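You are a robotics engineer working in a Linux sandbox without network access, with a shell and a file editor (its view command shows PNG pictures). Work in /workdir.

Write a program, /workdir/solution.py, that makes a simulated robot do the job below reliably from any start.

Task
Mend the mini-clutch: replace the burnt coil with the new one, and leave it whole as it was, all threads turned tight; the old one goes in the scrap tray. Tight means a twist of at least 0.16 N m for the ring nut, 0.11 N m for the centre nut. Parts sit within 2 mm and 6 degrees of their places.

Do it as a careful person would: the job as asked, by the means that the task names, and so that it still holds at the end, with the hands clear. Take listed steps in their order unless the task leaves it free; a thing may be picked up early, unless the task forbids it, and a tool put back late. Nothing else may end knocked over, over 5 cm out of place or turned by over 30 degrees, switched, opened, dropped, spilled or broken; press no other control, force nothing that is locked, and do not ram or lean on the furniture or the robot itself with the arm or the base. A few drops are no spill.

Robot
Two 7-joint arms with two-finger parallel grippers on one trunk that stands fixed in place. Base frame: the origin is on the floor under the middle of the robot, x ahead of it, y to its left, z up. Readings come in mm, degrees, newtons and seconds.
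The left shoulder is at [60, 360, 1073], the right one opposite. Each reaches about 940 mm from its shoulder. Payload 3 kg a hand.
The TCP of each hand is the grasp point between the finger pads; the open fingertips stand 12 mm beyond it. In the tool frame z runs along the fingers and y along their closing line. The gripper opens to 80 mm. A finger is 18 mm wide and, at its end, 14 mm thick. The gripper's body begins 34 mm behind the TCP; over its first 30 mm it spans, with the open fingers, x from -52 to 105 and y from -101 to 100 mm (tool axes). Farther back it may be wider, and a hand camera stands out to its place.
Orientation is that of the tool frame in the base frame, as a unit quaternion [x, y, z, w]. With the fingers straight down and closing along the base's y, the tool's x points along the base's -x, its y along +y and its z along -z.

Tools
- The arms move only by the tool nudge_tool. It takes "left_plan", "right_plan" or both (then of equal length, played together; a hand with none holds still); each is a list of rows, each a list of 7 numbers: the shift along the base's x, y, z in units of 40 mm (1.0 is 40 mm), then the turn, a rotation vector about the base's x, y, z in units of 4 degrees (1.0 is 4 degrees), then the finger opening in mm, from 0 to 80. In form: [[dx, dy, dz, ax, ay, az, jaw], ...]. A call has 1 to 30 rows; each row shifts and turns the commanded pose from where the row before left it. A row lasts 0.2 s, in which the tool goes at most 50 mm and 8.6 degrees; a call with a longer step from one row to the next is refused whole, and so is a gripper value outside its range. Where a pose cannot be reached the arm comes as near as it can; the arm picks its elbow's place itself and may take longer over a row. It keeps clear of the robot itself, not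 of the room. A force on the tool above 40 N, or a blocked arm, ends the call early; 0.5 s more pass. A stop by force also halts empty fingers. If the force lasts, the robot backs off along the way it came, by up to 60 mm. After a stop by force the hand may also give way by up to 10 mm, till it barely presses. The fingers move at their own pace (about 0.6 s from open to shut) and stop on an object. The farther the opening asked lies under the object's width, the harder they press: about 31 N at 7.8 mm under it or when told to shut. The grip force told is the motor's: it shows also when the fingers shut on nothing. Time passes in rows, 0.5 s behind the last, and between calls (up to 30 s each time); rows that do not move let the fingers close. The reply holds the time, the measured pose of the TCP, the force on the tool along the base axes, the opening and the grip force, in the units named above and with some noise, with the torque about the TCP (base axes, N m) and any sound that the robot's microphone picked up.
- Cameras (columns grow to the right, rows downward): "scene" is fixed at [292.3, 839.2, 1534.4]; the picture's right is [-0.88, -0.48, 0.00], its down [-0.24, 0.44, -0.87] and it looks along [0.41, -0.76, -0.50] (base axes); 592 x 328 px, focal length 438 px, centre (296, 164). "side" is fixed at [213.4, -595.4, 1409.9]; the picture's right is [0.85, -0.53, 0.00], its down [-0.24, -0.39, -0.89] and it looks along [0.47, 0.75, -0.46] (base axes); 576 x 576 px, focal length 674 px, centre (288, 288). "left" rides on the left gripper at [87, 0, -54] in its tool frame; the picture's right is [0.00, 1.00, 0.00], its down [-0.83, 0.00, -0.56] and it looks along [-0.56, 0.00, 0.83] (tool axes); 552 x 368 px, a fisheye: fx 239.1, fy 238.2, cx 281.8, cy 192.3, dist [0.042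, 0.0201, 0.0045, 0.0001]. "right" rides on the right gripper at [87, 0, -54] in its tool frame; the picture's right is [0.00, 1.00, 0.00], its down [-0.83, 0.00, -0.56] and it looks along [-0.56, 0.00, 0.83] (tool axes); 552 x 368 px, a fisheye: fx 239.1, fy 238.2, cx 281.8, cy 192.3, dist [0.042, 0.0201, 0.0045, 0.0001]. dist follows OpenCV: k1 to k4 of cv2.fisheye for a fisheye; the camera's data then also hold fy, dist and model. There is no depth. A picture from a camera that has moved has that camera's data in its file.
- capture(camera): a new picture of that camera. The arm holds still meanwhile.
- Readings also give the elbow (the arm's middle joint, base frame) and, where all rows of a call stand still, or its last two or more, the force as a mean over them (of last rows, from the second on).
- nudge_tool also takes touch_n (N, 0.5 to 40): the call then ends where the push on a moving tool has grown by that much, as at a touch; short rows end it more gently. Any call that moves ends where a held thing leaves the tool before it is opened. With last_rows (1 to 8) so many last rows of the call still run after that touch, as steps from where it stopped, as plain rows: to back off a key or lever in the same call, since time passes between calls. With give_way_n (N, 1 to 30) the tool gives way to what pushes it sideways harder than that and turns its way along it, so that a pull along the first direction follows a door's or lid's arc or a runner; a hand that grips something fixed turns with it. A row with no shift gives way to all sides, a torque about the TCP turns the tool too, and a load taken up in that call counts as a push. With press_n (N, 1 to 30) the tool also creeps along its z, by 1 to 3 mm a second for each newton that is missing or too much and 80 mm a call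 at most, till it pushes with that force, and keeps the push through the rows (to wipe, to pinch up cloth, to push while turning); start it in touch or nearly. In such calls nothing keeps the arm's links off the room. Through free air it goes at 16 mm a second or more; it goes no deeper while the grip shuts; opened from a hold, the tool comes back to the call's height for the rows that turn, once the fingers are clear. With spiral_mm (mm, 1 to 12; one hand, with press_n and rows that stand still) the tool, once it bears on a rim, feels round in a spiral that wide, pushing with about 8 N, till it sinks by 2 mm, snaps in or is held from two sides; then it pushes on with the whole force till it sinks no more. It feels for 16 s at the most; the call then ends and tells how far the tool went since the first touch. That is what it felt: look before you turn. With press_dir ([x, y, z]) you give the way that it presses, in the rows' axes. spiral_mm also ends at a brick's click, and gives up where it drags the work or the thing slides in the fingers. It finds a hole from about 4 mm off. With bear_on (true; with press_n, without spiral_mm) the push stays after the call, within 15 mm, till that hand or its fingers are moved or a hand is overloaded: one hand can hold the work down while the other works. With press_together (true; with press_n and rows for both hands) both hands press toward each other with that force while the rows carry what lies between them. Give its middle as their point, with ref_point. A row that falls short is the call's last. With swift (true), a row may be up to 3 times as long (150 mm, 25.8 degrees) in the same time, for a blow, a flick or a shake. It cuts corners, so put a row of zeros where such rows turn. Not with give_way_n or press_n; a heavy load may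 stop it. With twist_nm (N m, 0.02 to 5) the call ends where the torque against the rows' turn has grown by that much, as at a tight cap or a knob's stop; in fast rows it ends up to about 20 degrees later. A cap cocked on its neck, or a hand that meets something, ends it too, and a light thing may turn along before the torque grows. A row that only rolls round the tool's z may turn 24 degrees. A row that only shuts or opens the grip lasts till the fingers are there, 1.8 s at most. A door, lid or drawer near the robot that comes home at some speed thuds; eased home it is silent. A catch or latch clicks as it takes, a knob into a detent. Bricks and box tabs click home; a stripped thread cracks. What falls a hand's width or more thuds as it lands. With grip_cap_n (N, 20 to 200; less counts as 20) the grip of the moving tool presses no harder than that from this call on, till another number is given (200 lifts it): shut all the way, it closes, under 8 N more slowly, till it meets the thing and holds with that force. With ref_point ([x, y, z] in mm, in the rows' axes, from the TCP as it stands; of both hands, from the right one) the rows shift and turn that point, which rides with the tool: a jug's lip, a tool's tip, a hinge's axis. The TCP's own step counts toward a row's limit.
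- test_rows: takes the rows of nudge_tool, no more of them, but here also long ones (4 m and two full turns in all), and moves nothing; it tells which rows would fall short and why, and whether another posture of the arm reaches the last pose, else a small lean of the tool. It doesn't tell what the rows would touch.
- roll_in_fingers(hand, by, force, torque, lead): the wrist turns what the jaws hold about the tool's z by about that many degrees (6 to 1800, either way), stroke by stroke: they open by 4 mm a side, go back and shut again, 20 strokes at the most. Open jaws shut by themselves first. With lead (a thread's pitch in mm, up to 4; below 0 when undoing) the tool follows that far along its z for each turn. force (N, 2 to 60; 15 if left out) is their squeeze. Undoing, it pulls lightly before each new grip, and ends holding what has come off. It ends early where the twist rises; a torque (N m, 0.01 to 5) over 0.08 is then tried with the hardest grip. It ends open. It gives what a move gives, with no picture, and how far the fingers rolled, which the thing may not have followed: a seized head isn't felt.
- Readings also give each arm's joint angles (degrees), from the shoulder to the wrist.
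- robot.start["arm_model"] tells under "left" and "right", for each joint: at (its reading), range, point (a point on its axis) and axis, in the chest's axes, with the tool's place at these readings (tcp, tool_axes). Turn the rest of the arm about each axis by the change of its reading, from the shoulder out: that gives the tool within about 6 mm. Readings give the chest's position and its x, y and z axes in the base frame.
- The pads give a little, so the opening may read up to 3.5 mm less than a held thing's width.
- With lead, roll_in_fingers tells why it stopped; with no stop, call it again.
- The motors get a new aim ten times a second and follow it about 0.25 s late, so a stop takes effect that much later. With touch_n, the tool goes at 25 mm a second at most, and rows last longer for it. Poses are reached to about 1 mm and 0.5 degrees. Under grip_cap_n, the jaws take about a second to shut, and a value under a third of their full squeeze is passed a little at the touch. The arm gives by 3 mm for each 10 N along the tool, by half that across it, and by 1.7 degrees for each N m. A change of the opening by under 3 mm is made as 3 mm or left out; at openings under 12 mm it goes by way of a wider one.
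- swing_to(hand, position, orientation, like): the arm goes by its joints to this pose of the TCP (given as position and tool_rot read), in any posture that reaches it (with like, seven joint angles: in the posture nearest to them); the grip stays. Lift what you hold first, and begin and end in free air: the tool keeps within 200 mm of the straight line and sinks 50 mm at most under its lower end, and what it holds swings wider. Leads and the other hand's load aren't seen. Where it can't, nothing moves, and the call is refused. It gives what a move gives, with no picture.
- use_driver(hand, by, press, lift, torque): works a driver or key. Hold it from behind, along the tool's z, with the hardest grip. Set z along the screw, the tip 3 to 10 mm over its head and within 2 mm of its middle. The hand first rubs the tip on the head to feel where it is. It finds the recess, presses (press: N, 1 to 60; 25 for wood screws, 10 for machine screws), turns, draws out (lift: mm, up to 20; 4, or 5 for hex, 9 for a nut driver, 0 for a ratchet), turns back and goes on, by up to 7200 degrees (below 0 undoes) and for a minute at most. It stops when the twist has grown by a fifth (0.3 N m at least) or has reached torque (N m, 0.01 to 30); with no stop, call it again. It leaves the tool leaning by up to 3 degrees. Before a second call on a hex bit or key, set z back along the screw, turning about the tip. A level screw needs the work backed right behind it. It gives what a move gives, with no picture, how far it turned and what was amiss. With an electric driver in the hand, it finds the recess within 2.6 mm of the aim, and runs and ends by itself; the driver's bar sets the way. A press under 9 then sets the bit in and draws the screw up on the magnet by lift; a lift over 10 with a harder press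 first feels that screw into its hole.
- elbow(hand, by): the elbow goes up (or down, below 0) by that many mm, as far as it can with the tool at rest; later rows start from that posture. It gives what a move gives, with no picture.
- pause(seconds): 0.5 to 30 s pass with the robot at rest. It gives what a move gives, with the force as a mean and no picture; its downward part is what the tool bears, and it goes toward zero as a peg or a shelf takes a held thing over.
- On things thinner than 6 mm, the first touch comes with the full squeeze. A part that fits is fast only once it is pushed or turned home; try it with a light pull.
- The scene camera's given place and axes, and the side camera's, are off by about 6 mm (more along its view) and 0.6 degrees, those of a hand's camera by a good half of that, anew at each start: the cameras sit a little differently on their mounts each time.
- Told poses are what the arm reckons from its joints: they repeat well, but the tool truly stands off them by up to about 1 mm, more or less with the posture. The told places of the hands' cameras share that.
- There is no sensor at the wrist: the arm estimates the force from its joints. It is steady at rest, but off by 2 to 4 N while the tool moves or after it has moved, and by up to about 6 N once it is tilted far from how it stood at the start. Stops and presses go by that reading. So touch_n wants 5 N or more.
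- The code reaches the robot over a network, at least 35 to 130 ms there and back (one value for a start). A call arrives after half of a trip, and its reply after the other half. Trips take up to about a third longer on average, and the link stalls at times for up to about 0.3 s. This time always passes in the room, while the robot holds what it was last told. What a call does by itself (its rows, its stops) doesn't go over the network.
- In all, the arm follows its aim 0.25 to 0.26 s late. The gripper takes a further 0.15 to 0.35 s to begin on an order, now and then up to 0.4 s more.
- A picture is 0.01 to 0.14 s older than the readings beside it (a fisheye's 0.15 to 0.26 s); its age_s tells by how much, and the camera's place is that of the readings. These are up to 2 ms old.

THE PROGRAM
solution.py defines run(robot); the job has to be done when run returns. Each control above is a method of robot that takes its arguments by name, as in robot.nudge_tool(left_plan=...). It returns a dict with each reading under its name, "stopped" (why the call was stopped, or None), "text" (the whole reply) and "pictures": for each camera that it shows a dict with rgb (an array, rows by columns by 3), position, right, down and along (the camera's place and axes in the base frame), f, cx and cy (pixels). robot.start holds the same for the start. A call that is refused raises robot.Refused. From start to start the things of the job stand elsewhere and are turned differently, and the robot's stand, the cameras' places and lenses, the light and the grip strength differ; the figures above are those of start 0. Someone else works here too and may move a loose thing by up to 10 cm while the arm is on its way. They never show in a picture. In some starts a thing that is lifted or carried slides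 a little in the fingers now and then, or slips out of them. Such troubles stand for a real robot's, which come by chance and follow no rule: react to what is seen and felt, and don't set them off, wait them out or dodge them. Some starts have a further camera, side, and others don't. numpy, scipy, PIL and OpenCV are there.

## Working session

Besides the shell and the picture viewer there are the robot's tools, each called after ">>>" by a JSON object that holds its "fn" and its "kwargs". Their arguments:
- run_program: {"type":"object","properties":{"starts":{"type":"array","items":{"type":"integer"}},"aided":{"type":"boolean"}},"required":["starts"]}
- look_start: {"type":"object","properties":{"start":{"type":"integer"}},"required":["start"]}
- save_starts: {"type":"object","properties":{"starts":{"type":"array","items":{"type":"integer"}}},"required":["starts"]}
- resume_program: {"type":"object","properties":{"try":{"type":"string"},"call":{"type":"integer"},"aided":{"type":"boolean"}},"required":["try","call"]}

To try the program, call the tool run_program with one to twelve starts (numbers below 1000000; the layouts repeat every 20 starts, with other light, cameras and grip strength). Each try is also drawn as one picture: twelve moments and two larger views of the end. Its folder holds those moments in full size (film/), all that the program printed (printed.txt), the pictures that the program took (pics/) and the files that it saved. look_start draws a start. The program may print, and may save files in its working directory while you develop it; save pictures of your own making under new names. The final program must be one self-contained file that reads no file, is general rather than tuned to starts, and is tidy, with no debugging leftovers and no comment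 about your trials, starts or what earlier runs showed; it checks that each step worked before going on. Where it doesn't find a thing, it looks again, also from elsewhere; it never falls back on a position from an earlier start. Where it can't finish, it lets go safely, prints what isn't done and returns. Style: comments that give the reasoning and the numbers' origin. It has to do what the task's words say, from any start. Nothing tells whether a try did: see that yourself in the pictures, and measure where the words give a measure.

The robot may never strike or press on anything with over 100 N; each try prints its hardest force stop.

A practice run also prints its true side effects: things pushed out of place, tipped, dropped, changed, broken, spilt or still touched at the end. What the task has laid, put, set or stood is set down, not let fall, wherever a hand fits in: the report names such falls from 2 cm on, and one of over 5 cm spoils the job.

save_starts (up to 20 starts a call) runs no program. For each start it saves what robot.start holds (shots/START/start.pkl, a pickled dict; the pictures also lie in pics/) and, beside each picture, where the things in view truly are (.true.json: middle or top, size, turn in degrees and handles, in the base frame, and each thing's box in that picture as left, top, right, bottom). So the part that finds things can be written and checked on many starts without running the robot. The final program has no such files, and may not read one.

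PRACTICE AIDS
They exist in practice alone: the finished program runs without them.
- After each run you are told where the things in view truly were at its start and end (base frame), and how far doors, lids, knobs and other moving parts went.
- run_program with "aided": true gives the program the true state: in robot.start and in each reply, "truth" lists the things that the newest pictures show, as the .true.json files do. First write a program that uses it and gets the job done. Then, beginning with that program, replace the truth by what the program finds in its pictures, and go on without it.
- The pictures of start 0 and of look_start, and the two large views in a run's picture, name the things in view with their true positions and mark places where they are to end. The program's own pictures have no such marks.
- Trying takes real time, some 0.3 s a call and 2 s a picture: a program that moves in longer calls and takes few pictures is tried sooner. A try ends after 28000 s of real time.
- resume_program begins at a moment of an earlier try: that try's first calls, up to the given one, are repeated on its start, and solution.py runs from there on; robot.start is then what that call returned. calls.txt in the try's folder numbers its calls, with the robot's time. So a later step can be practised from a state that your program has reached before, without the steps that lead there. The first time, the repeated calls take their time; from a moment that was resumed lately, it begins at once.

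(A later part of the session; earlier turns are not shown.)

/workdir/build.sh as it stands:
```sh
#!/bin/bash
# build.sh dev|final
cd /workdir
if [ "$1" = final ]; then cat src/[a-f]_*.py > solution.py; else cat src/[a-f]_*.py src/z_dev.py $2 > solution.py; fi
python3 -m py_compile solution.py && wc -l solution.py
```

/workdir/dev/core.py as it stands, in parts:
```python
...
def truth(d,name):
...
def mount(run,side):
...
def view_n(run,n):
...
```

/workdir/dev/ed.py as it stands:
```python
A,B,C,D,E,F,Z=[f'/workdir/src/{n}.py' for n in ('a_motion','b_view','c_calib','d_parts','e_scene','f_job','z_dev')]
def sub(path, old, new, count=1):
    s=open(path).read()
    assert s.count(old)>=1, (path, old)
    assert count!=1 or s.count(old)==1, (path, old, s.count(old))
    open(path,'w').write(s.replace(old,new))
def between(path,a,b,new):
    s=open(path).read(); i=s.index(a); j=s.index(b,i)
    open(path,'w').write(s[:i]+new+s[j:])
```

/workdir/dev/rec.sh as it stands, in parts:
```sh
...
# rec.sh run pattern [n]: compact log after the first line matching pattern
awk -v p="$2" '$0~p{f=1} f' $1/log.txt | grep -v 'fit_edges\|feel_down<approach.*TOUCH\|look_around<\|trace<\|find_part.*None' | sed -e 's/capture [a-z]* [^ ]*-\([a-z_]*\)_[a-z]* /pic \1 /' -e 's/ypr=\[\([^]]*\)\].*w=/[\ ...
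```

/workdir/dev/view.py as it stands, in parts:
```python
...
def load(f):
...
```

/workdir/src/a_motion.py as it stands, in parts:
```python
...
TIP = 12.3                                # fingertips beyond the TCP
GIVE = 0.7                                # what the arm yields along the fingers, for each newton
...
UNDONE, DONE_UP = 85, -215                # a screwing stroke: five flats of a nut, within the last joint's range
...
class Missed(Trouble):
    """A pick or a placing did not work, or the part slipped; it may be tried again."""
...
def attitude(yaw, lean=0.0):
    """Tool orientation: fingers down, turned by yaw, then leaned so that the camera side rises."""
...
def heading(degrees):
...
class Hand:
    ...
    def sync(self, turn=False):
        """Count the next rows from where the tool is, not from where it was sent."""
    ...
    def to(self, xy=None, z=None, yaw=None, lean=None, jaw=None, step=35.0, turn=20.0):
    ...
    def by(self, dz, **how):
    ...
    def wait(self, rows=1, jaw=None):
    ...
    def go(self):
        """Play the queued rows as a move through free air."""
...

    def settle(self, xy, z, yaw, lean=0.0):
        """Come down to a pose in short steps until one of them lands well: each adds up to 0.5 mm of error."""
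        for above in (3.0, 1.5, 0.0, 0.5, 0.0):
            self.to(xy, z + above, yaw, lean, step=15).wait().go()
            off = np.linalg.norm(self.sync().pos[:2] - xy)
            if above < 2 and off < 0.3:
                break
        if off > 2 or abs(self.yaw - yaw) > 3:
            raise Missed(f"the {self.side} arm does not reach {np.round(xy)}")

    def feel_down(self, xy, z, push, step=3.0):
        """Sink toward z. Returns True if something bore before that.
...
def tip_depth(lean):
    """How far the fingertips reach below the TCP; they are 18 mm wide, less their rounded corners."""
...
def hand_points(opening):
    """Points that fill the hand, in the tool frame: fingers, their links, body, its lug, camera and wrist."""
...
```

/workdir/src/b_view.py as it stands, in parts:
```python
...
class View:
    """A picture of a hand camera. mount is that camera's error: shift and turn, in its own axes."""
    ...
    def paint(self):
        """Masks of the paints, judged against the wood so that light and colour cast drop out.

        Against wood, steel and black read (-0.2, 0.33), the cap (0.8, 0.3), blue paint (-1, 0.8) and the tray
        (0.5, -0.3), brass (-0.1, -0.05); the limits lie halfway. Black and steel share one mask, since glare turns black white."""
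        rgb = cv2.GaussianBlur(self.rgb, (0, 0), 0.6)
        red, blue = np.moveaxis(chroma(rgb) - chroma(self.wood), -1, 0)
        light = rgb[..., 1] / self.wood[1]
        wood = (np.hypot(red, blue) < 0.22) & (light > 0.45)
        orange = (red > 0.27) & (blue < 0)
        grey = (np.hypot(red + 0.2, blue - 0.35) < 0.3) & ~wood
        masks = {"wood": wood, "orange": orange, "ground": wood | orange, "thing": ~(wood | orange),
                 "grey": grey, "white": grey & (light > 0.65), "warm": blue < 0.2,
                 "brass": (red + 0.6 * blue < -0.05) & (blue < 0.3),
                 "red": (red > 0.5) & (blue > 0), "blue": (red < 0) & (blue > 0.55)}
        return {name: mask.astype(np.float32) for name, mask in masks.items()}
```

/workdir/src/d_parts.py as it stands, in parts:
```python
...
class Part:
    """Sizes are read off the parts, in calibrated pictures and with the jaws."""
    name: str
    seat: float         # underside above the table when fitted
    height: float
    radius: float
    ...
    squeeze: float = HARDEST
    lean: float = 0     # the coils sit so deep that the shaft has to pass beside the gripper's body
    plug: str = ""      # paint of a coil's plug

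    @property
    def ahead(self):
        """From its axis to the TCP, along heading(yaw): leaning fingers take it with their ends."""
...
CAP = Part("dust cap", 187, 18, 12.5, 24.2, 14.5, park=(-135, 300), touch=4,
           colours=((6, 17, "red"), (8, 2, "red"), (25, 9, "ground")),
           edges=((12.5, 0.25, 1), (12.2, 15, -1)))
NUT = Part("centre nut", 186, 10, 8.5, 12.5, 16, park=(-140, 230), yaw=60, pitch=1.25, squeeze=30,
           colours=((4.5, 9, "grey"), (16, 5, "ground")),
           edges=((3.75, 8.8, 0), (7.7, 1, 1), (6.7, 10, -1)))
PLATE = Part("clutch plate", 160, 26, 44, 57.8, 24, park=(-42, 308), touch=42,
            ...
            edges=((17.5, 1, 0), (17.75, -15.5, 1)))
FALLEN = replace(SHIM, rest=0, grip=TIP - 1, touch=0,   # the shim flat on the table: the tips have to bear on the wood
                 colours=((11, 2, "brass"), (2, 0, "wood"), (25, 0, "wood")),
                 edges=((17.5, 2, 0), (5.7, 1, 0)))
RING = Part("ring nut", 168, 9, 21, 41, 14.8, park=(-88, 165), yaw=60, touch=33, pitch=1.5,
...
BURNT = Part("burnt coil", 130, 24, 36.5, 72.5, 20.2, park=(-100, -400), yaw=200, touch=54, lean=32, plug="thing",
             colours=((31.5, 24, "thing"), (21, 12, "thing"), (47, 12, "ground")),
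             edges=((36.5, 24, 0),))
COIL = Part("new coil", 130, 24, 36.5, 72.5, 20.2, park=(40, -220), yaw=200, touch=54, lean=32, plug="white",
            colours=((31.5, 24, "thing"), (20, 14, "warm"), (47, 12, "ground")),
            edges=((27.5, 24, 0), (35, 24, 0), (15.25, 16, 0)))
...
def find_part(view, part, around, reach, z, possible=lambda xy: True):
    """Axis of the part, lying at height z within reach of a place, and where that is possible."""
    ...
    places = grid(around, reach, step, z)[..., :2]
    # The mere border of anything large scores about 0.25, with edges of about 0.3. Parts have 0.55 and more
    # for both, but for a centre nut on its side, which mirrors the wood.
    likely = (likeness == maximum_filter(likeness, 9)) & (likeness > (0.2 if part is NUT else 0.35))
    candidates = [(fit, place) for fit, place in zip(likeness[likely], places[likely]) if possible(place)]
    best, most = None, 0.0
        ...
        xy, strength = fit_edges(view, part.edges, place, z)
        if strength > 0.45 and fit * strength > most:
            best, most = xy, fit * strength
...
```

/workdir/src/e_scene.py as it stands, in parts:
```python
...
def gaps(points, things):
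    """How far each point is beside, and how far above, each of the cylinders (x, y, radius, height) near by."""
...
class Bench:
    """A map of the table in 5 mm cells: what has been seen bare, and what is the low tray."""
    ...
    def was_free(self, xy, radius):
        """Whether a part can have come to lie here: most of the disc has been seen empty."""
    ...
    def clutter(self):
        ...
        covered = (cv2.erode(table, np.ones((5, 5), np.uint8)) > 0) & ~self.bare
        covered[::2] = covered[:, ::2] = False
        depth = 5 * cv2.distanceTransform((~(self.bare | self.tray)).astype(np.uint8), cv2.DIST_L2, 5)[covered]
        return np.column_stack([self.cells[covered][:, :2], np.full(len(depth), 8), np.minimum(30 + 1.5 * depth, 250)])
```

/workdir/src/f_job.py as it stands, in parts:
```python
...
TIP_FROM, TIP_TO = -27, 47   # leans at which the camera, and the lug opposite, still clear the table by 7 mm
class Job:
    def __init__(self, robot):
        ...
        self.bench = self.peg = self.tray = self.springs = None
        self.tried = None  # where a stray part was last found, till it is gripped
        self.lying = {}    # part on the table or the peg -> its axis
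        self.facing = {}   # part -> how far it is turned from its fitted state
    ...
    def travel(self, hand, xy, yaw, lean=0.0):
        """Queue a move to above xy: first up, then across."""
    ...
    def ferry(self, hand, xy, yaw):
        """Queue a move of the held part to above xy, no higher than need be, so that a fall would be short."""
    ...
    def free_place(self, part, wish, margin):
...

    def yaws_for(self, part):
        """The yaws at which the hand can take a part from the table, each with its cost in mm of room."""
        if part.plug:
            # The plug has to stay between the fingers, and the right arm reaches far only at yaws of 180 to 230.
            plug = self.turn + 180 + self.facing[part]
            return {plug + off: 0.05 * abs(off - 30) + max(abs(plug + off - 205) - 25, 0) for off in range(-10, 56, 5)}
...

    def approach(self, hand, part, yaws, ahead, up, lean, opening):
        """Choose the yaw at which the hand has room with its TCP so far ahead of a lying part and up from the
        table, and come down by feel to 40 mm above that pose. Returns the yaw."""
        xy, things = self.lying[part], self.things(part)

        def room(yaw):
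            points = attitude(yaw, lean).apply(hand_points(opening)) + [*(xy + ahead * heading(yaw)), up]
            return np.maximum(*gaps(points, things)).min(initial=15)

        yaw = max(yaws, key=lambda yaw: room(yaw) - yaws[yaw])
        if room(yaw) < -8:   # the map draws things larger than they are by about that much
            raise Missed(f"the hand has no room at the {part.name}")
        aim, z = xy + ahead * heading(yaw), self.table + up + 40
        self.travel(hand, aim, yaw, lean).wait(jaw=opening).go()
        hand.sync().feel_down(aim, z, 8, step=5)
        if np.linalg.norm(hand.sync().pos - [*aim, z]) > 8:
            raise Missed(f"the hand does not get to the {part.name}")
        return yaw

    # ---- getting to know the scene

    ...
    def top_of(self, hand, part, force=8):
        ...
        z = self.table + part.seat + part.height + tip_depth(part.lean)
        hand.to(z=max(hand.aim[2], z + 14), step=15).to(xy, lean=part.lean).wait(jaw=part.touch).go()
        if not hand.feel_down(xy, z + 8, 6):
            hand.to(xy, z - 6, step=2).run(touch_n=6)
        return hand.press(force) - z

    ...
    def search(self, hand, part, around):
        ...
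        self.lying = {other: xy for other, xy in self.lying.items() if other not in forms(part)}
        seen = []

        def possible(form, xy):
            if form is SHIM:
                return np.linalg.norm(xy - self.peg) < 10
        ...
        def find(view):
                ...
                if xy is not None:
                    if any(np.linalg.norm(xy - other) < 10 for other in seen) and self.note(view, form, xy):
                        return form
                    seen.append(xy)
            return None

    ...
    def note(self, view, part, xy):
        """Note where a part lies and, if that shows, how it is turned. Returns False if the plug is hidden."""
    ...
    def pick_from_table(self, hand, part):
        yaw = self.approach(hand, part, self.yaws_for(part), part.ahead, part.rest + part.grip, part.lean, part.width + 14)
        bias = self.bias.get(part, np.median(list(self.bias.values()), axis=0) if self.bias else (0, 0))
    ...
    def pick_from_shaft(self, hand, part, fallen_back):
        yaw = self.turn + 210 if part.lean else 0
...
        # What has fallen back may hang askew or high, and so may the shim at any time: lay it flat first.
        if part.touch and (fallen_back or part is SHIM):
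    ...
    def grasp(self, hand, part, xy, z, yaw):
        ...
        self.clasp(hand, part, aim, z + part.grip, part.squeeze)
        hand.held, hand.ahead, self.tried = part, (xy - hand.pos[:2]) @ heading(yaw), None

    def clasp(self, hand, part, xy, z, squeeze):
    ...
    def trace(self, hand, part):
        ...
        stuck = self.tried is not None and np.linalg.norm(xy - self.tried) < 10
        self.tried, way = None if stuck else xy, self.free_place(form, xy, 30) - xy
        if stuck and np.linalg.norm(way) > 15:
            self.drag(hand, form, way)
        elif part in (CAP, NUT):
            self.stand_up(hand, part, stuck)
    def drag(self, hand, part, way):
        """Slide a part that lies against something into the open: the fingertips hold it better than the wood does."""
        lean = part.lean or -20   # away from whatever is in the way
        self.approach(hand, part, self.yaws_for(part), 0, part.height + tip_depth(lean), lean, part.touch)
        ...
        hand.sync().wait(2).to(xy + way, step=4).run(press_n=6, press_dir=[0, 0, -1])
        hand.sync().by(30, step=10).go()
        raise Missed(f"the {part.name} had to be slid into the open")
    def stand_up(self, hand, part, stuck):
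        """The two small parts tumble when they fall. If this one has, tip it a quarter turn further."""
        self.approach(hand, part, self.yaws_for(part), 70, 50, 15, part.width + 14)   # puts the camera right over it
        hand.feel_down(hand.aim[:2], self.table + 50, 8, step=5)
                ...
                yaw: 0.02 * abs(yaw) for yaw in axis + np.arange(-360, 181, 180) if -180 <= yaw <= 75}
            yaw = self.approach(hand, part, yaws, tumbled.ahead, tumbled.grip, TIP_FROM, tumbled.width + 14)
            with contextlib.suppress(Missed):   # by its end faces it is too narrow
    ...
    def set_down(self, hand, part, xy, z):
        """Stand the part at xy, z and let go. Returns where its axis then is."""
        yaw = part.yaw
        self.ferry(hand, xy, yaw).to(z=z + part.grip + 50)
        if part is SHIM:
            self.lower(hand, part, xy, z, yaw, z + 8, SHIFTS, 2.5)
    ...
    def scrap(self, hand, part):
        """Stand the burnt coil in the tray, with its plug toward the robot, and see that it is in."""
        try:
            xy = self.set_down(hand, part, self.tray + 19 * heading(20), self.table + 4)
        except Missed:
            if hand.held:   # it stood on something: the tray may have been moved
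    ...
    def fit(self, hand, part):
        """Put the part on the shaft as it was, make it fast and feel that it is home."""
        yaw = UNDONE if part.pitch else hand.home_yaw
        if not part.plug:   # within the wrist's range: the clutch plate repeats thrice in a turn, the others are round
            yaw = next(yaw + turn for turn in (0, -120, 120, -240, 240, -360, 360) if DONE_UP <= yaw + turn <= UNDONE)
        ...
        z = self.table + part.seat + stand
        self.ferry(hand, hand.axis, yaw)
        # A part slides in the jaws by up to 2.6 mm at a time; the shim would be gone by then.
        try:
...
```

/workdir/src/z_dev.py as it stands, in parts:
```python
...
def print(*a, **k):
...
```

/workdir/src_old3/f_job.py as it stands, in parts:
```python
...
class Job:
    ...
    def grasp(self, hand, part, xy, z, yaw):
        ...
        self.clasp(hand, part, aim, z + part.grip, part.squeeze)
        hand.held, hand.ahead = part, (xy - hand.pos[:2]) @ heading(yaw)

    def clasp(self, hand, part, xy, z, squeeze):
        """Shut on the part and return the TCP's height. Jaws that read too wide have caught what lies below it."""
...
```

View /workdir/pics/b.png

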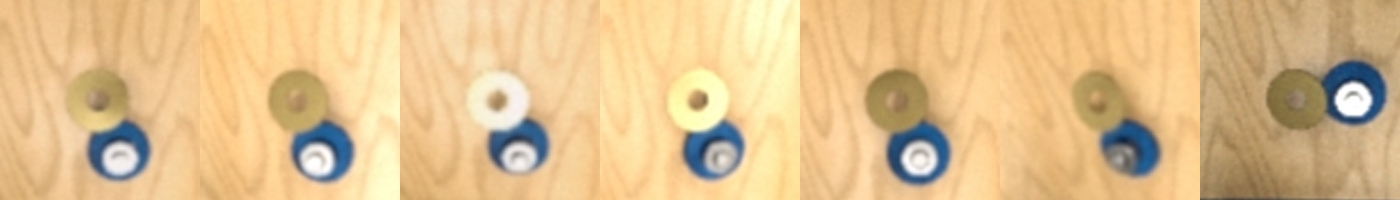

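```bash
cd /workdir && python3 - <<'EOF'
exec(open('dev/ed.py').read())
sub(A,'''    def settle(self''','''    def arrive(self):
        """As go(), before a descent that is only safe at the very place."""
        self.go()
        if np.linalg.norm(self.pos - self.aim[:3]) > 8 or (self.rot * self.aim_rot.inv()).magnitude() > 0.1:
            self.sync(turn=True)
            raise Missed(f"the {self.side} arm falls short of its aim")

    def settle(self''')
sub(D,'''    plug: str = ""      # paint of a coil's plug
''','''    plug: str = ""      # paint of a coil's plug
    # The least likeness and edge strength. Parts score 0.55 and more, the border of anything large 0.25 and 0.3.
    least: tuple = (0.35, 0.45)
''')
sub(D,'''pitch=1.25, squeeze=30,
''','''pitch=1.25, squeeze=30,
           least=(0.2, 0.45),   # on its side it mirrors the wood
''')
sub(D,'''the tips have to bear on the wood
''','''the tips have to bear on the wood
                 least=(0.5, 0.33),   # brass on wood has faint edges
''')
between(D,'    # The mere border of anything','    candidates =','''    likely = (likeness == maximum_filter(likeness, 9)) & (likeness > part.least[0])
''')
sub(D,"if strength > 0.45 and fit","if strength > part.least[1] and fit")
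sub(E,'''        covered[::2] = covered[:, ::2] = False
''','''        covered &= cv2.erode((self.tray & ~self.bare).astype(np.uint8), np.ones((5, 5), np.uint8)) == 0   # its floor
        covered[::2] = covered[:, ::2] = False
''')
between(F,'    def yaws_for(','    # ---- getting to know','''    def yaws_for(self, part):
        """The yaws at which the hand can take a part from the table, each with its cost in mm of room."""
        if not part.lean > 0:
            return {yaw: 0.02 * abs(yaw - part.yaw) for yaw in range(-180, 76, 15)}
        # A plug has to stay between the fingers; the new coil's on the camera's side, as it has to go on the shaft.
        plug, period = self.turn + 180 + self.facing[part], 360 if part is COIL else 180
        offs = {yaw: (yaw - plug + 10) % period - 10 for yaw in range(130, 261, 5)}
        # The right arm reaches far only at yaws of 180 to 230.
        return {yaw: 0.05 * abs(off - 30) + max(abs(yaw - 205) - 25, 0) for yaw, off in offs.items() if off <= 55}

    def approach(self, hand, part, yaws, leans, ahead, up, opening):
        """Choose a yaw and lean at which the hand has room, with its TCP so far ahead of a lying part and up from
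        the table, and come down by feel to 40 mm above that pose. Returns the yaw."""
        xy, things, points = self.lying[part], self.things(part), hand_points(opening)
        room = {(yaw, lean): np.maximum(*gaps(attitude(yaw, lean).apply(points) + [*(xy + ahead * heading(yaw)), up],
                                              things)).min(initial=15) for yaw in yaws for lean in leans}
        poses = [pose for pose in room if room[pose] > -8]   # the map draws things too large by about that much
        if not poses:
            raise Missed(f"the hand has no room at the {part.name}")
        yaw, lean = max(poses, key=lambda pose: room[pose] - yaws[pose[0]] - 0.1 * abs(pose[1]))
        aim, z = xy + ahead * heading(yaw), self.table + up + 40
        self.travel(hand, aim, yaw, lean).wait(jaw=opening).go()
        hand.sync().feel_down(aim, z, 8, step=5)
        if np.linalg.norm(hand.sync().pos - [*aim, z]) > 8:
            raise Missed(f"the hand does not get to the {part.name}")
        return yaw

''')
sub(F,'''        hand.to(z=max(hand.aim[2], z + 14), step=15).to(xy, lean=part.lean).wait(jaw=part.touch).go()
        if not hand.feel_down(xy, z + 8, 6):
            hand.to(xy, z - 6, step=2).run(touch_n=6)
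''','''        hand.to(z=max(hand.aim[2], z + 14), step=15).to(xy, lean=part.lean).wait(jaw=part.touch).arrive()
        if not hand.feel_down(xy, z + 8, 6) and hand.to(xy, z - 9, step=2).run(touch_n=6) and hand.pos[2] < z - 6:
            raise Missed(f"the {part.name} is not on the shaft")
''')
sub(F,'''        self.tried = None  # where a stray part was last found, till it is gripped
''','''        self.sightings = []   # where views have shown the part that is sought,
        self.tried = None     # and where it was last found; both till it is gripped
''')
sub(F,'''        seen = []

        def possible''','''
        def possible''')
sub(F,'''                    if any(np.linalg.norm(xy - other) < 10 for other in seen) and self.note(view, form, xy):
                        return form
                    seen.append(xy)
''','''                    self.sightings.append(xy)
                    if sum(np.linalg.norm(xy - other) < 10 for other in self.sightings) > 1 and self.note(view, form, xy):
                        return form
''')
sub(F,'''        hand.held, hand.ahead, self.tried = part, (xy - hand.pos[:2]) @ heading(yaw), None
''','''        hand.held, hand.ahead = part, (xy - hand.pos[:2]) @ heading(yaw)
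        self.sightings, self.tried = [], None
''')
sub(F,"self.approach(hand, part, self.yaws_for(part), part.ahead, part.rest + part.grip, part.lean, part.width + 14)",
      "self.approach(hand, part, self.yaws_for(part), [part.lean], part.ahead, part.rest + part.grip, part.width + 14)")
sub(F,'''        self.travel(hand, hand.axis + part.ahead * heading(yaw), yaw, part.lean)
        # What''','''        self.travel(hand, hand.axis + part.ahead * heading(yaw), yaw, part.lean).arrive()
        # What''')
between(F,"        self.tried, way = None if","        elif part in (CAP, NUT)","""        self.tried = None if stuck else xy
        beside_tray = part is BURNT and np.linalg.norm(xy - self.tray) < 120   # it may hang on the rim
        way = (self.tray if beside_tray else self.free_place(form, xy, 30)) - xy
        if stuck and np.linalg.norm(way) > 15:
            self.drag(hand, form, way)
""")
between(F,"        lean = part.lean or -20","        hand.sync().by(30, step=10)","""        yaws, leans = ({part.yaw: 0}, [part.lean]) if part.lean else (self.yaws_for(part), [TIP_FROM, 0, TIP_TO])
        xy = self.lying[part]
        self.approach(hand, part, yaws, leans, 0, part.height + TIP + 2, part.touch)
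        hand.feel_down(xy, self.table + tip_depth(hand.lean) - 2, 6)
        hand.sync().by(-GIVE * 7, step=2).to(xy + way, step=4).run()
""")
sub(F,"self.approach(hand, part, self.yaws_for(part), 70, 50, 15, part.width + 14)","self.approach(hand, part, self.yaws_for(part), [15], 70, 50, part.width + 14)")
sub(F,"yaws, tumbled.ahead, tumbled.grip, TIP_FROM, tumbled.width + 14)","yaws, [TIP_FROM], tumbled.ahead, tumbled.grip, tumbled.width + 14)")
sub(F,'''        self.ferry(hand, xy, yaw).to(z=z + part.grip + 50)
''','''        self.ferry(hand, xy, yaw).arrive()
        hand.to(z=z + part.grip + 50)
''')
sub(F,'''        self.ferry(hand, hand.axis, yaw)
''','''        self.ferry(hand, hand.axis, yaw).arrive()
''')
sub(F,'''        """Stand the burnt coil in the tray, with its plug toward the robot, and see that it is in."""
        try:
            xy = self.set_down(hand, part, self.tray + 19 * heading(20), self.table + 4)
''','''        """Stand the burnt coil in the tray, off the middle so that its plug has room, and see that it is in."""
        plug = self.turn + 180 + part.yaw - hand.home_yaw
        try:
            xy = self.set_down(hand, part, self.tray - 19 * heading(plug + 30), self.table + 4)
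''')
sub(F,"        yaw = UNDONE if part.pitch else hand.home_yaw\n","        yaw = UNDONE if part.pitch else hand.home_yaw\n")
EOF
grep -n "home_yaw\|facing" src/f_job.py; cat > /tmp/b.py <<'EOF'
exec(open('/workdir/dev/core.py').read())
run='runs/041_start17'
st=pickle.load(open(sorted(glob.glob(run+'/state*gapshim*'))[0],'rb')); b=Bench(np.zeros(2),0); b.__dict__.update(st['bench'])
for n in (288,290,292,294,296,298):
    v,d=view_n(run,n); t=truth(d,'gap shim'); c=np.array(t['centre'])
    print(n,find_part(v,FALLEN,c[:2],60,840),find_part(v,FALLEN,c[:2]+1,320,840,lambda xy:b.was_free(xy,12)),b.was_free(c[:2],12))
class J(Job):
    def __init__(s): pass
j=J(); j.__dict__.update({k:st[k] for k in ('axis','table','turn','peg')}); j.bench=b; j.lying={}
for part in (CAP,FALLEN):
  print(part.name)
  for dx in range(-65,-140,-10):
    row=[]
    for dy in range(-100,130,15):
        j.lying={part:j.axis+[dx,dy]}; th=j.things(part); P=hand_points(part.touch)
        row.append(max(np.maximum(*gaps(attitude(y,l).apply(P)+[*j.lying[part],part.height+14],th)).min(initial=15) for y in range(-180,76,15) for l in (-27,0,47)))
    print(dx,np.array(row).round().astype(int))
EOF
python3 /tmp/b.py
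```

```text
22:        self.facing = {}   # part -> how far it is turned from its fitted state
107:        plug, period = self.turn + 180 + self.facing[part], 360 if part is COIL else 180
287:            self.facing[part] = turn_between(self.springs, springs(view, xy, self.table))
292:            self.facing[part] = plug - 180 - self.turn
316:        hand.home_yaw = yaw - self.facing.get(part, 0)
328:        hand.home_yaw = yaw
506:        self.facing[part] = yaw - hand.home_yaw
532:        plug = self.turn + 180 + part.yaw - hand.home_yaw
545:        yaw = UNDONE if part.pitch else hand.home_yaw
288 [566.6 142.2] [566.7 142.2] True
290 [566.4 141.1] None True
292 None None True
294 [566.35 142.95] None True
296 [565.95 141.45] None True
298 [566.75 141.  ] None True
dust cap
-65 [ 15  13   4   4  -4 -15 -19 -19 -18  -7   2  14  15  15  15  15]
-75 [ 15  13  13   9  -4 -13 -19 -18 -14  -5   6  15  15  15  15  15]
-85 [ 15  13  13   9   2  -7 -12 -14 -10  -3   9  11  11  15  15  15]
-95 [15 15 11  8  4 -2 -5 -8 -2  4  8  8  8  9 15 15]
-105 [15 15 10 11  3  3  2  0  0 10  4  2  2  6 15 15]
-115 [15 15 15  5  5  2  8  9  9  6 -1 -1  0  4 15 15]
-125 [15 15 15 12  4  0  5  5  6  4 -1 -1  0  4 15 15]
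-135 [14 14 14 14 10  7  3  3  6 -1 -1 -1  0  5 15 15]
gap shim
-65 [ 15   4   3   0  -4 -15 -18 -18 -17  -6   2  14  15  15  15  15]
-75 [ 15   9   9   9  -4 -13 -19 -18 -14  -5   6  12  11  15  15  15]
-85 [ 15  13   3   9   2  -7 -12 -14  -9  -3   6   4   9  12  15  15]
-95 [15 15  5  3 -1 -2 -5 -8 -2  4  4 -1  1 10 15 15]
-105 [15 15 10  3  3  3  2  0  0  4 -4 -6 -6  4 14 15]
-115 [ 15  15  15   5  -1  -2   4   4   6   2  -7 -12  -7   0  14  15]
-125 [ 14  14  14  12   4  -3  -3  -3   4  -2  -7 -15 -11   3  14  15]
-135 [  9   6   6   6   6   6   2   2   3  -1  -7 -12  -8   3  14  15]
```

```bash
cd /workdir && python3 - <<'EOF'
exec(open('dev/ed.py').read())
between(B,'''        masks = {"wood"''','''        return {name: mask''','''        brass = (red + 0.6 * blue < -0.05) & (blue < 0.3)   # sheen on the wood can read so too
        masks = {"wood": wood, "orange": orange, "ground": wood | orange, "thing": ~(wood | orange),
                 "grey": grey, "white": grey & (light > 0.65), "warm": blue < 0.2, "brass": brass, "not brass": ~brass,
                 "red": (red > 0.5) & (blue > 0), "blue": (red < 0) & (blue > 0.55)}
''')
sub(D,'''(2, 0, "wood"), (25, 0, "wood")),''','''(2, 0, "wood"), (25, 0, "not brass")),''')
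EOF
cat > /tmp/b.py <<'EOF'
exec(open('/workdir/dev/core.py').read())
import collections
res=collections.Counter(); t0=time.time()
for run in sorted(glob.glob('runs/041_*')+glob.glob('runs/038_start61')+glob.glob('runs/037_*')):
    sts=sorted(glob.glob(run+'/state*gapshim*'))
    if not sts: continue
    st=pickle.load(open(sts[0],'rb')); b=Bench(np.zeros(2),0); b.__dict__.update(st['bench'])
    for f in sorted(glob.glob(run+'/c*gapshim.pkl'))[:14]:
        d=pickle.load(open(f,'rb')); v=View(d['pic'],mount(run,'left')); t=truth(d,'gap shim')
        if v.eye[2]<1100: continue
        ok=lambda xy: np.linalg.norm(xy-st['axis'])>75 and np.linalg.norm(xy-st['peg'])>18 and b.was_free(xy,12)
        r=find_part(v,FALLEN,st['peg'],320,840,ok)
        print(run[5:],f.split('/')[-1][:4],t and (t['centre'],t['tilt']),r,end=' | ' if res['n']%2==0 else '\n'); res['n']+=1
print(time.time()-t0)
EOF
python3 /tmp/b.py | cut -c1-200 | head -40
```

```text
037_start0 c151 None None | 037_start0 c153 None [628.08 185.42]
037_start0 c155 None [626.73 186.22] | 037_start17 c146 ([644.0, 138.0, 845.0], 14) [644.23 135.94]
037_start17 c148 ([644.0, 138.0, 845.0], 14) [644.13 136.89] | 037_start17 c150 ([644.0, 138.0, 845.0], 14) [564.68 453.79]
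037_start17 c152 ([644.0, 138.0, 845.0], 14) [645.18 137.39] | 037_start18 c155 ([644.0, 228.0, 845.0], 14) [643.09 225.73]
037_start18 c157 ([644.0, 228.0, 845.0], 14) [641.39 227.23] | 037_start18 c159 ([644.0, 228.0, 845.0], 14) [641.59 228.33]
037_start18 c161 ([644.0, 228.0, 845.0], 14) [643.09 227.63] | 037_start24 c146 ([581.0, 200.0, 841.0], 180) [581.03 202.06]
037_start24 c148 ([581.0, 200.0, 841.0], 180) [582.23 200.91] | 037_start24 c150 ([581.0, 200.0, 841.0], 180) [581.38 202.51]
037_start24 c152 ([581.0, 200.0, 841.0], 180) [582.23 200.96] | 037_start3 c146 ([679.0, 111.0, 1001.0], 0) None
037_start3 c148 ([679.0, 111.0, 1001.0], 0) None | 037_start3 c150 ([679.0, 111.0, 1001.0], 0) [746.91 208.08]
037_start3 c152 ([679.0, 111.0, 1001.0], 0) None | 037_start33 c155 ([637.0, 135.0, 841.0], 0) [635.23 136.23]
037_start33 c157 ([637.0, 135.0, 841.0], 0) [636.48 135.83] | 037_start33 c159 ([637.0, 135.0, 841.0], 0) [637.88 137.18]
037_start33 c161 ([637.0, 135.0, 841.0], 0) [637.58 135.38] | 037_start42 c148 ([621.0, 142.0, 844.0], 10) [622.4  142.41]
037_start42 c150 ([621.0, 142.0, 844.0], 10) [621.7  143.46] | 037_start42 c152 ([621.0, 142.0, 844.0], 10) [622.6  145.46]
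037_start42 c154 ([621.0, 142.0, 844.0], 10) [623.5  142.51] | 037_start46 c155 ([720.0, 90.0, 1021.0], 0) [835.08 -45.26]
037_start46 c157 ([720.0, 90.0, 1021.0], 0) None | 037_start46 c159 ([720.0, 90.0, 1021.0], 0) [874.63 232.54]
037_start46 c161 ([720.0, 90.0, 1021.0], 0) [816.43 120.04] | 038_start61 c156 ([599.0, 124.0, 844.0], 9) [599.36 121.9 ]
041_start12 c286 ([560.0, 147.0, 841.0], 0) [560.56 146.35] | 041_start12 c288 ([560.0, 147.0, 841.0], 0) [561.46 145.95]
041_start17 c288 ([565.0, 143.0, 844.0], 9) [566.58 142.31] | 041_start17 c290 ([565.0, 143.0, 844.0], 9) [566.38 141.11]
041_start17 c292 ([565.0, 143.0, 844.0], 9) None | 041_start17 c294 ([565.0, 143.0, 844.0], 9) [566.33 143.01]
041_start17 c296 ([565.0, 143.0, 844.0], 9) [565.93 141.46] | 041_start17 c298 ([565.0, 143.0, 844.0], 9) [566.88 140.86]
041_start17 c314 ([565.0, 143.0, 844.0], 9) None | 041_start17 c316 ([565.0, 143.0, 844.0], 9) None
041_start17 c318 ([565.0, 143.0, 844.0], 9) [565.18 142.96] | 041_start17 c320 ([565.0, 143.0, 844.0], 9) [716.73 453.86]
041_start17 c322 ([565.0, 143.0, 844.0], 9) None | 041_start17 c324 ([565.0, 143.0, 844.0], 9) [565.83 140.71]
041_start17 c332 ([565.0, 143.0, 844.0], 9) [566.93 141.61] | 041_start3 c233 ([559.0, 154.0, 841.0], 0) [558.23 153.37]
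041_start3 c235 ([559.0, 154.0, 841.0], 0) [558.33 152.92] | 4.222848892211914
```

```bash
cd /workdir && python3 - <<'EOF'
exec(open('dev/ed.py').read())
sub(F,"19 * heading(plug + 30)","19 * heading(plug)")
EOF
./build.sh dev dev/slip.py
```

```text
1319 solution.py
```

>>> {"fn": "run_program", "kwargs": {"starts": [0,3,12,17,18,21], "aided": true}}

```text
start 0: the program ran to its end; ended at 911 s after 473 calls; force stops 0; side effects: cl scrap was pushed out of place; picture: runs/042_start0/film.png
truly, at the start (base frame, mm): new coil middle [782.0, -76.0, 852.0], turned -108.0 degrees; six-rib pulley middle [720.0, 140.0, 992.0], turned -90.0 degrees; clutch plate middle [720.0, 140.0, 1013.0], turned -90.0 degrees; dust cap middle [720.0, 140.0, 1036.0], turned -90.0 degrees; burnt coil middle [705.0, 140.0, 982.0], turned -90.0 degrees; scrap top [615.0, -90.0, 844.0], turned -90.0 degrees
truly, at the end (base frame, mm): new coil middle [782.0, -76.0, 852.0], turned -108.0 degrees; six-rib pulley middle [734.0, 339.0, 856.0], turned -90.0 degrees; gap shim middle [596.0, 204.0, 857.0], turned -124.0 degrees; clutch plate middle [678.0, 449.0, 853.0], turned -92.0 degrees; ring nut middle [633.0, 302.0, 845.0], turned 127.0 degrees; centre nut middle [578.0, 368.0, 845.0], turned 122.0 degrees; dust cap middle [584.0, 438.0, 849.0], turned -25.0 degrees; burnt coil middle [622.0, -26.0, 864.0], turned -111.0 degrees; scrap top [591.0, -149.0, 844.0], turned -94.0 degrees; leaflet middle [929.0, 282.0, 973.0], turned -99.0 degrees; scrap tray middle [591.0, -149.0, 855.0], turned -94.0 degrees
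truly, parts that move: spare ring pliers grip turns from 0 (shut) to 9 (open) degrees: -0 at the start, -0 to -0 on the way, -0 at the end
EXPERIMENT let go of the dust cap; trying again
EXPERIMENT let go of the centre nut; trying again
EXPERIMENT let go of the clutch plate; trying again
EXPERIMENT let go of the gap shim; trying again
EXPERIMENT let go of the burnt coil; trying again
the burnt coil is not where it was; trying again
the burnt coil had to be slid into the open; trying again
the burnt coil is not where it was; trying again
the burnt coil had to be slid into the open; trying again
the hand does not get to the burnt coil; trying again
the burnt coil is not where it was; trying again
the burnt coil had to be slid into the open; trying again
the burnt coil is not where it was; trying again
the burnt coil had to be slid into the open; trying again
the hand does not get to the burnt coil; trying again
the right arm falls short of its aim; trying again
Stopped: twelve tries with the burnt coil have failed.
Not done: put the burnt coil in the scrap tray; fit the new coil; clear the right hand; fit the pulley; fit the ring nut; fit the gap shim; fit the clutch plate; fit the centre nut; fit the dust cap; clear the left hand.

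start 3: the program ran to its end; ended at 1614 s after 862 calls; force stops 1, the hardest at 92 N; side effects: none; picture: runs/042_start3/film.png
truly, at the start (base frame, mm): new coil middle [767.0, -63.0, 852.0], turned -81.0 degrees; six-rib pulley middle [720.0, 90.0, 992.0], turned -90.0 degrees; clutch plate middle [720.0, 90.0, 1013.0], turned -90.0 degrees; dust cap middle [720.0, 90.0, 1036.0], turned -90.0 degrees; burnt coil middle [705.0, 90.0, 982.0], turned -90.0 degrees; scrap top [615.0, -140.0, 844.0], turned -90.0 degrees; scrap tray middle [615.0, -140.0, 855.0], turned -90.0 degrees
truly, at the end (base frame, mm): new coil middle [706.0, 90.0, 982.0], turned -89.0 degrees; six-rib pulley middle [720.0, 90.0, 992.0], turned -90.0 degrees; clutch plate middle [720.0, 90.0, 1013.0], turned -90.0 degrees; dust cap middle [720.0, 90.0, 1036.0], turned -59.0 degrees; burnt coil middle [620.0, -140.0, 856.0], turned -83.0 degrees; scrap top [609.0, -144.0, 844.0], turned -90.0 degrees; scrap tray middle [609.0, -144.0, 855.0], turned -90.0 degrees
truly, parts that move: spare ring pliers grip turns from 0 (shut) to 9 (open) degrees: -0 at the start, -0 to -0 on the way, -0 at the end
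EXPERIMENT let go of the dust cap; trying again
the dust cap had tumbled; trying again
the dust cap had tumbled; trying again
EXPERIMENT let go of the centre nut; trying again
EXPERIMENT let go of the clutch plate; trying again
EXPERIMENT let go of the gap shim; trying again
the hand has no room at the gap shim; trying again
the gap shim had to be slid into the open; trying again
EXPERIMENT let go of the burnt coil; trying again
the burnt coil is not on the shaft; trying again
the burnt coil is not on the shaft; trying again
the burnt coil is not where it was; trying again
the burnt coil is not on the shaft; trying again
the burnt coil is not where it was; trying again
the burnt coil is not where it was; trying again
the burnt coil is not where it was; trying again
the burnt coil had to be slid into the open; trying again
EXPERIMENT let go of the new coil; trying again
the new coil is not where it was; trying again
EXPERIMENT let go of the ring nut; trying again
EXPERIMENT let go of the clutch plate; trying again
The clutch is whole again with the new coil, and the burnt one is in the tray.

start 12: the program ran to its end; ended at 1606 s after 860 calls; force stops 0; side effects: cl scrap was pushed out of place; picture: runs/042_start12/film.png
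truly, at the start (base frame, mm): new coil middle [764.0, -109.0, 852.0], turned -103.0 degrees; six-rib pulley middle [720.0, 90.0, 992.0], turned -90.0 degrees; clutch plate middle [720.0, 90.0, 1013.0], turned -90.0 degrees; dust cap middle [720.0, 90.0, 1036.0], turned -90.0 degrees; burnt coil middle [705.0, 90.0, 982.0], turned -90.0 degrees; scrap top [615.0, -140.0, 844.0], turned -90.0 degrees
truly, at the end (base frame, mm): new coil middle [706.0, 90.0, 982.0], turned -89.0 degrees; six-rib pulley middle [720.0, 90.0, 992.0], turned -90.0 degrees; clutch plate middle [720.0, 90.0, 1013.0], turned -90.0 degrees; dust cap middle [720.0, 90.0, 1036.0], turned 78.0 degrees; burnt coil middle [604.0, -249.0, 856.0], turned -95.0 degrees; scrap top [598.0, -250.0, 844.0], turned -92.0 degrees; scrap tray middle [598.0, -250.0, 855.0], turned -92.0 degrees
truly, parts that move: spare ring pliers grip turns from 0 (shut) to 9 (open) degrees: -0 at the start, -0 to -0 on the way, -0 at the end
EXPERIMENT let go of the dust cap; trying again
the dust cap had tumbled; trying again
the dust cap had tumbled; trying again
EXPERIMENT let go of the centre nut; trying again
EXPERIMENT let go of the clutch plate; trying again
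the jaws read 11.4 mm on the gap shim; trying again
EXPERIMENT let go of the gap shim; trying again
the gap shim is not where it was put; trying again
the gap shim is not where it was; trying again
the gap shim had to be slid into the open; trying again
EXPERIMENT let go of the burnt coil; trying again
the burnt coil is not where it was; trying again
the burnt coil had to be slid into the open; trying again
the burnt coil does not go down; trying again
EXPERIMENT let go of the new coil; trying again
EXPERIMENT let go of the ring nut; trying again
EXPERIMENT let go of the clutch plate; trying again
EXPERIMENT let go of the centre nut; trying again
The clutch is whole again with the new coil, and the burnt one is in the tray.

start 17: the program ran to its end; ended at 1449 s after 791 calls; force stops 0; side effects: none; picture: runs/042_start17/film.png
truly, at the start (base frame, mm): new coil middle [766.0, -151.0, 852.0], turned -91.0 degrees; six-rib pulley middle [720.0, 90.0, 992.0], turned -90.0 degrees; clutch plate middle [720.0, 90.0, 1013.0], turned -90.0 degrees; dust cap middle [720.0, 90.0, 1036.0], turned -90.0 degrees; burnt coil middle [705.0, 90.0, 982.0], turned -90.0 degrees; scrap top [615.0, -140.0, 844.0], turned -90.0 degrees
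truly, at the end (base frame, mm): new coil middle [706.0, 90.0, 982.0], turned -89.0 degrees; six-rib pulley middle [720.0, 90.0, 992.0], turned -90.0 degrees; clutch plate middle [720.0, 90.0, 1013.0], turned -90.0 degrees; dust cap middle [720.0, 90.0, 1036.0], turned -71.0 degrees; burnt coil middle [621.0, -140.0, 856.0], turned -98.0 degrees; scrap top [614.0, -140.0, 844.0], turned -90.0 degrees; scrap tray middle [614.0, -140.0, 855.0], turned -90.0 degrees
truly, parts that move: spare ring pliers grip turns from 0 (shut) to 9 (open) degrees: -0 at the start, -0 to -0 on the way, -0 at the end
EXPERIMENT let go of the dust cap; trying again
EXPERIMENT let go of the centre nut; trying again
EXPERIMENT let go of the clutch plate; trying again
the clutch plate is not where it was; trying again
EXPERIMENT let go of the gap shim; trying again
the gap shim is not where it was put; trying again
the gap shim is not where it was; trying again
the gap shim had to be slid into the open; trying again
EXPERIMENT let go of the burnt coil; trying again
EXPERIMENT let go of the clutch plate; trying again
EXPERIMENT let go of the centre nut; trying again
EXPERIMENT let go of the dust cap; trying again
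the dust cap had tumbled; trying again
The clutch is whole again with the new coil, and the burnt one is in the tray.

start 18: the program ran to its end; ended at 1664 s after 888 calls; force stops 1, the hardest at 45 N; side effects: none; picture: runs/042_start18/film.png
truly, at the start (base frame, mm): new coil middle [783.0, 33.0, 852.0], turned -84.0 degrees; six-rib pulley middle [720.0, 190.0, 992.0], turned -90.0 degrees; clutch plate middle [720.0, 190.0, 1013.0], turned -90.0 degrees; dust cap middle [720.0, 190.0, 1036.0], turned -90.0 degrees; burnt coil middle [705.0, 190.0, 982.0], turned -90.0 degrees; scrap top [615.0, -40.0, 844.0], turned -90.0 degrees
truly, at the end (base frame, mm): new coil middle [705.0, 190.0, 982.0], turned -89.0 degrees; six-rib pulley middle [720.0, 190.0, 992.0], turned -90.0 degrees; clutch plate middle [720.0, 190.0, 1013.0], turned -91.0 degrees; dust cap middle [720.0, 190.0, 1036.0], turned 68.0 degrees; burnt coil middle [623.0, -41.0, 856.0], turned -91.0 degrees; scrap top [615.0, -34.0, 844.0], turned -91.0 degrees; scrap tray middle [615.0, -34.0, 855.0], turned -91.0 degrees
truly, parts that move: spare ring pliers grip turns from 0 (shut) to 9 (open) degrees: -0 at the start, -0 to -0 on the way, -0 at the end
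EXPERIMENT let go of the dust cap; trying again
the dust cap had tumbled; trying again
EXPERIMENT let go of the centre nut; trying again
EXPERIMENT let go of the clutch plate; trying again
the clutch plate is not where it was; trying again
EXPERIMENT let go of the gap shim; trying again
the hand has no room at the gap shim; trying again
the gap shim had to be slid into the open; trying again
the hand has no room at the gap shim; trying again
the gap shim had to be slid into the open; trying again
EXPERIMENT let go of the burnt coil; trying again
EXPERIMENT let go of the pulley; trying again
EXPERIMENT let go of the clutch plate; trying again
EXPERIMENT let go of the dust cap; trying again
the dust cap had tumbled; trying again
the dust cap had tumbled; trying again
The clutch is whole again with the new coil, and the burnt one is in the tray.

start 21: the program ran to its end; ended at 1729 s after 924 calls; force stops 0; side effects: cl scrap was pushed out of place; picture: runs/042_start21/film.png
truly, at the start (base frame, mm): new coil middle [791.0, -103.0, 852.0], turned -96.0 degrees; six-rib pulley middle [720.0, 90.0, 992.0], turned -90.0 degrees; clutch plate middle [720.0, 90.0, 1013.0], turned -90.0 degrees; dust cap middle [720.0, 90.0, 1036.0], turned -90.0 degrees; burnt coil middle [705.0, 90.0, 982.0], turned -90.0 degrees; scrap top [615.0, -140.0, 844.0], turned -90.0 degrees
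truly, at the end (base frame, mm): new coil middle [706.0, 90.0, 982.0], turned -89.0 degrees; six-rib pulley middle [720.0, 90.0, 992.0], turned -90.0 degrees; clutch plate middle [720.0, 90.0, 1013.0], turned -91.0 degrees; dust cap middle [720.0, 90.0, 1036.0], turned -152.0 degrees; burnt coil middle [595.0, -262.0, 856.0], turned -95.0 degrees; scrap top [590.0, -262.0, 844.0], turned -91.0 degrees; scrap tray middle [590.0, -262.0, 855.0], turned -91.0 degrees
truly, parts that move: spare ring pliers grip turns from 0 (shut) to 9 (open) degrees: -0 at the start, -0 to -0 on the way, -0 at the end
EXPERIMENT let go of the dust cap; trying again
the dust cap had tumbled; trying again
the dust cap had tumbled; trying again
EXPERIMENT let go of the centre nut; trying again
EXPERIMENT let go of the clutch plate; trying again
EXPERIMENT let go of the gap shim; trying again
the gap shim is not where it was; trying again
EXPERIMENT let go of the burnt coil; trying again
the burnt coil is not where it was; trying again
the burnt coil had to be slid into the open; trying again
the burnt coil is not where it was; trying again
the burnt coil had to be slid into the open; trying again
the burnt coil is not where it was; trying again
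the burnt coil had to be slid into the open; trying again
the burnt coil does not go down; trying again
EXPERIMENT let go of the new coil; trying again
EXPERIMENT let go of the ring nut; trying again
EXPERIMENT let go of the centre nut; trying again
EXPERIMENT let go of the dust cap; trying again
the dust cap had tumbled; trying again
the dust cap had tumbled; trying again
The clutch is whole again with the new coil, and the burnt one is in the tray.
```

```bash
cd /workdir; for s in 3 18; do echo "== $s"; grep -B7 -A3 'passed its limit' runs/042_start$s/log.txt | grep -v fit_edges | sed -e 's/; the commanded.*//' -e 's/_carry2.//' -e 's/capture [a-z]* [^ ]* /pic /' | cut -c1-300; done
```

```text
== 3
271 t=518.5 settle<grasp gapshim l n=2 d=[-0.6  0.  -2.2] jaw=48  p=[719.7, 90.1, 1039.2] ypr=[-0.2 -0.3  0.1] F=[-0.9, -0.4, 0.8] T=0.02 w=48.0 g=0.0  
272 t=519.7 feel_down<grasp gapshim l n=3 d=[ 0.2 -0.2 -8.8] jaw=48 {'touch_n': 7} p=[720.0, 89.7, 1030.8] ypr=[-0.2 -0.5  0.1] F=[-1.0, -0.1, 1.4] T=0.07 w=48.0 g=0.0  
273 t=521.3 shut<clasp gapshim l n=2 d=[-0.1  0.2 -0.4] jaw=0 {'grip_cap_n': 20} p=[720.0, 89.7, 1030.4] ypr=[-0.2 -0.3  0.1] F=[-1.3, -0.4, 0.8] T=0.07 w=33.6 g=18.5  
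   >> grasp gap shim ahead -0.1 w 33.6
274 t=522.6 pick_from_shaft<gapshim l n=4 d=[ 0.  0. 32.] jaw=0  p=[719.7, 89.9, 1062.5] ypr=[-0.2 -0.3  0.1] F=[-1.4, 0.2, -0.3] T=0.01 w=33.6 g=18.9  
275 t=525.0 _ferry2<set_down gapshim l n=8 d=[-125.    65.1  -41.3] jaw=0  p=[594.8, 154.6, 1020.7] ypr=[-0.3 -0.2  0.2] F=[-1.0, -0.3, 0.2] T=0.08 w=33.6 g=18.7  
276 t=526.0 _ferry2<set_down gapshim l n=2 d=[ 14.  -33.3   0. ] jaw=0  p=[608.5, 121.6, 1020.8] ypr=[-0.2 -0.1  0.2] F=[-0.9, 0.5, -0.3] T=-0.05 w=33.6 g=18.3  
277 t=527.4 _ferry2<set_down gapshim l n=8 d=[   0.    0. -126.] jaw=50  p=[609.6, 121.1, 924.5] ypr=[-0.2 -0.2  0.1] F=[-0.5, -0.3, 0.7] T=0.16 w=49.6 g=0.1 stopped in row 5 (left hand): the force on the tool passed its limit at 92 N (the readings are from after the stop)
## EXPERIMENT let go of the gap shim; trying again
278 t=529.4 trace<gapshim l n=4 d=[0. 0. 0.] jaw=50  p=[609.6, 121.0, 924.6] ypr=[-0.2 -0.1  0.2] F=[-0.3, 0.2, 2.8] T=0.0 w=50.0 g=0.0  ['stops so far: 1, the hardest at 92 N']
279 t=532.0 look_around<search gapshim l n=10 d=[  0.   -0.1 177.6] jaw=50  p=[609.4, 120.6, 1102.2] ypr=[-0.2  0.1  0.2] F=[-0.8, 0.4, 0.3] T=0.01 w=50.0 g=0.1  ['stops so far: 1, the hardest at 92 N']
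== 18
   >> search gap shim [619.85 223.8 ]
279 t=531.5 approach<drag gapshim l n=10 d=[ -1.6 -91.4   0. ] jaw=0  p=[620.3, 223.6, 1102.6] ypr=[-45.2 -27.    0.2] F=[-1.3, -2.1, -1.7] T=0.08 w=0.0 g=0.1  
280 t=538.1 feel_down<approach gapshim l n=30 d=[  -0.3    0.1 -147.2] jaw=0 {'touch_n': 8} p=[619.7, 223.5, 955.2] ypr=[-45.2 -27.    0.2] F=[-1.6, -1.9, 1.5] T=0.22 w=0.0 g=0.1  
281 t=541.1 feel_down<approach gapshim l n=12 d=[ -0.1   0.1 -58.9] jaw=0 {'touch_n': 8} p=[619.5, 223.5, 896.1] ypr=[-45.2 -27.    0.2] F=[-2.5, -1.6, -2.2] T=0.28 w=0.0 g=0.0  
   >> approach gap shim yaw -45
282 t=544.9 feel_down<drag gapshim l n=15 d=[  0.4   0.3 -43.3] jaw=0 {'touch_n': 6} p=[620.0, 223.5, 856.1] ypr=[-45.2 -27.    0.2] F=[-2.4, -3.2, -0.8] T=0.16 w=0.0 g=0.0 TOUCH 
283 t=546.4 feel_down<drag gapshim l n=3 d=[-0.1  0.3 -3.3] jaw=0 {'touch_n': 6} p=[620.0, 223.6, 856.0] ypr=[-44.9 -26.8  -0.3] F=[-3.2, -3.5, -1.1] T=0.29 w=0.0 g=0.3 TOUCH 
284 t=550.4 drag<trace gapshim l n=30 d=[ -4.5 102.4  -4.9] jaw=0  p=[620.8, 250.7, 856.3] ypr=[-45.  -28.2  -0.2] F=[0.9, -4.9, -2.8] T=0.34 w=0.8 g=0.1 stopped in row 17 (left hand): the force on the tool passed its limit at 45 N (the readings are from after the stop)
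285 t=551.8 drag<trace gapshim l n=4 d=[ 0.  0. 30.] jaw=0  p=[619.3, 250.1, 885.2] ypr=[-45.1 -28.   -0.2] F=[-2.7, -2.1, -2.1] T=0.06 w=0.0 g=22.6  ['stops so far: 1, the hardest at 45 N']
## the gap shim had to be slid into the open; trying again
286 t=553.6 trace<gapshim l n=4 d=[0. 0. 0.] jaw=48  p=[619.4, 250.0, 885.4] ypr=[-45.1 -28.1  -0.1] F=[-2.6, -2.3, -1.7] T=0.13 w=47.9 g=0.0  ['stops so far: 1, the hardest at 45 N']
```

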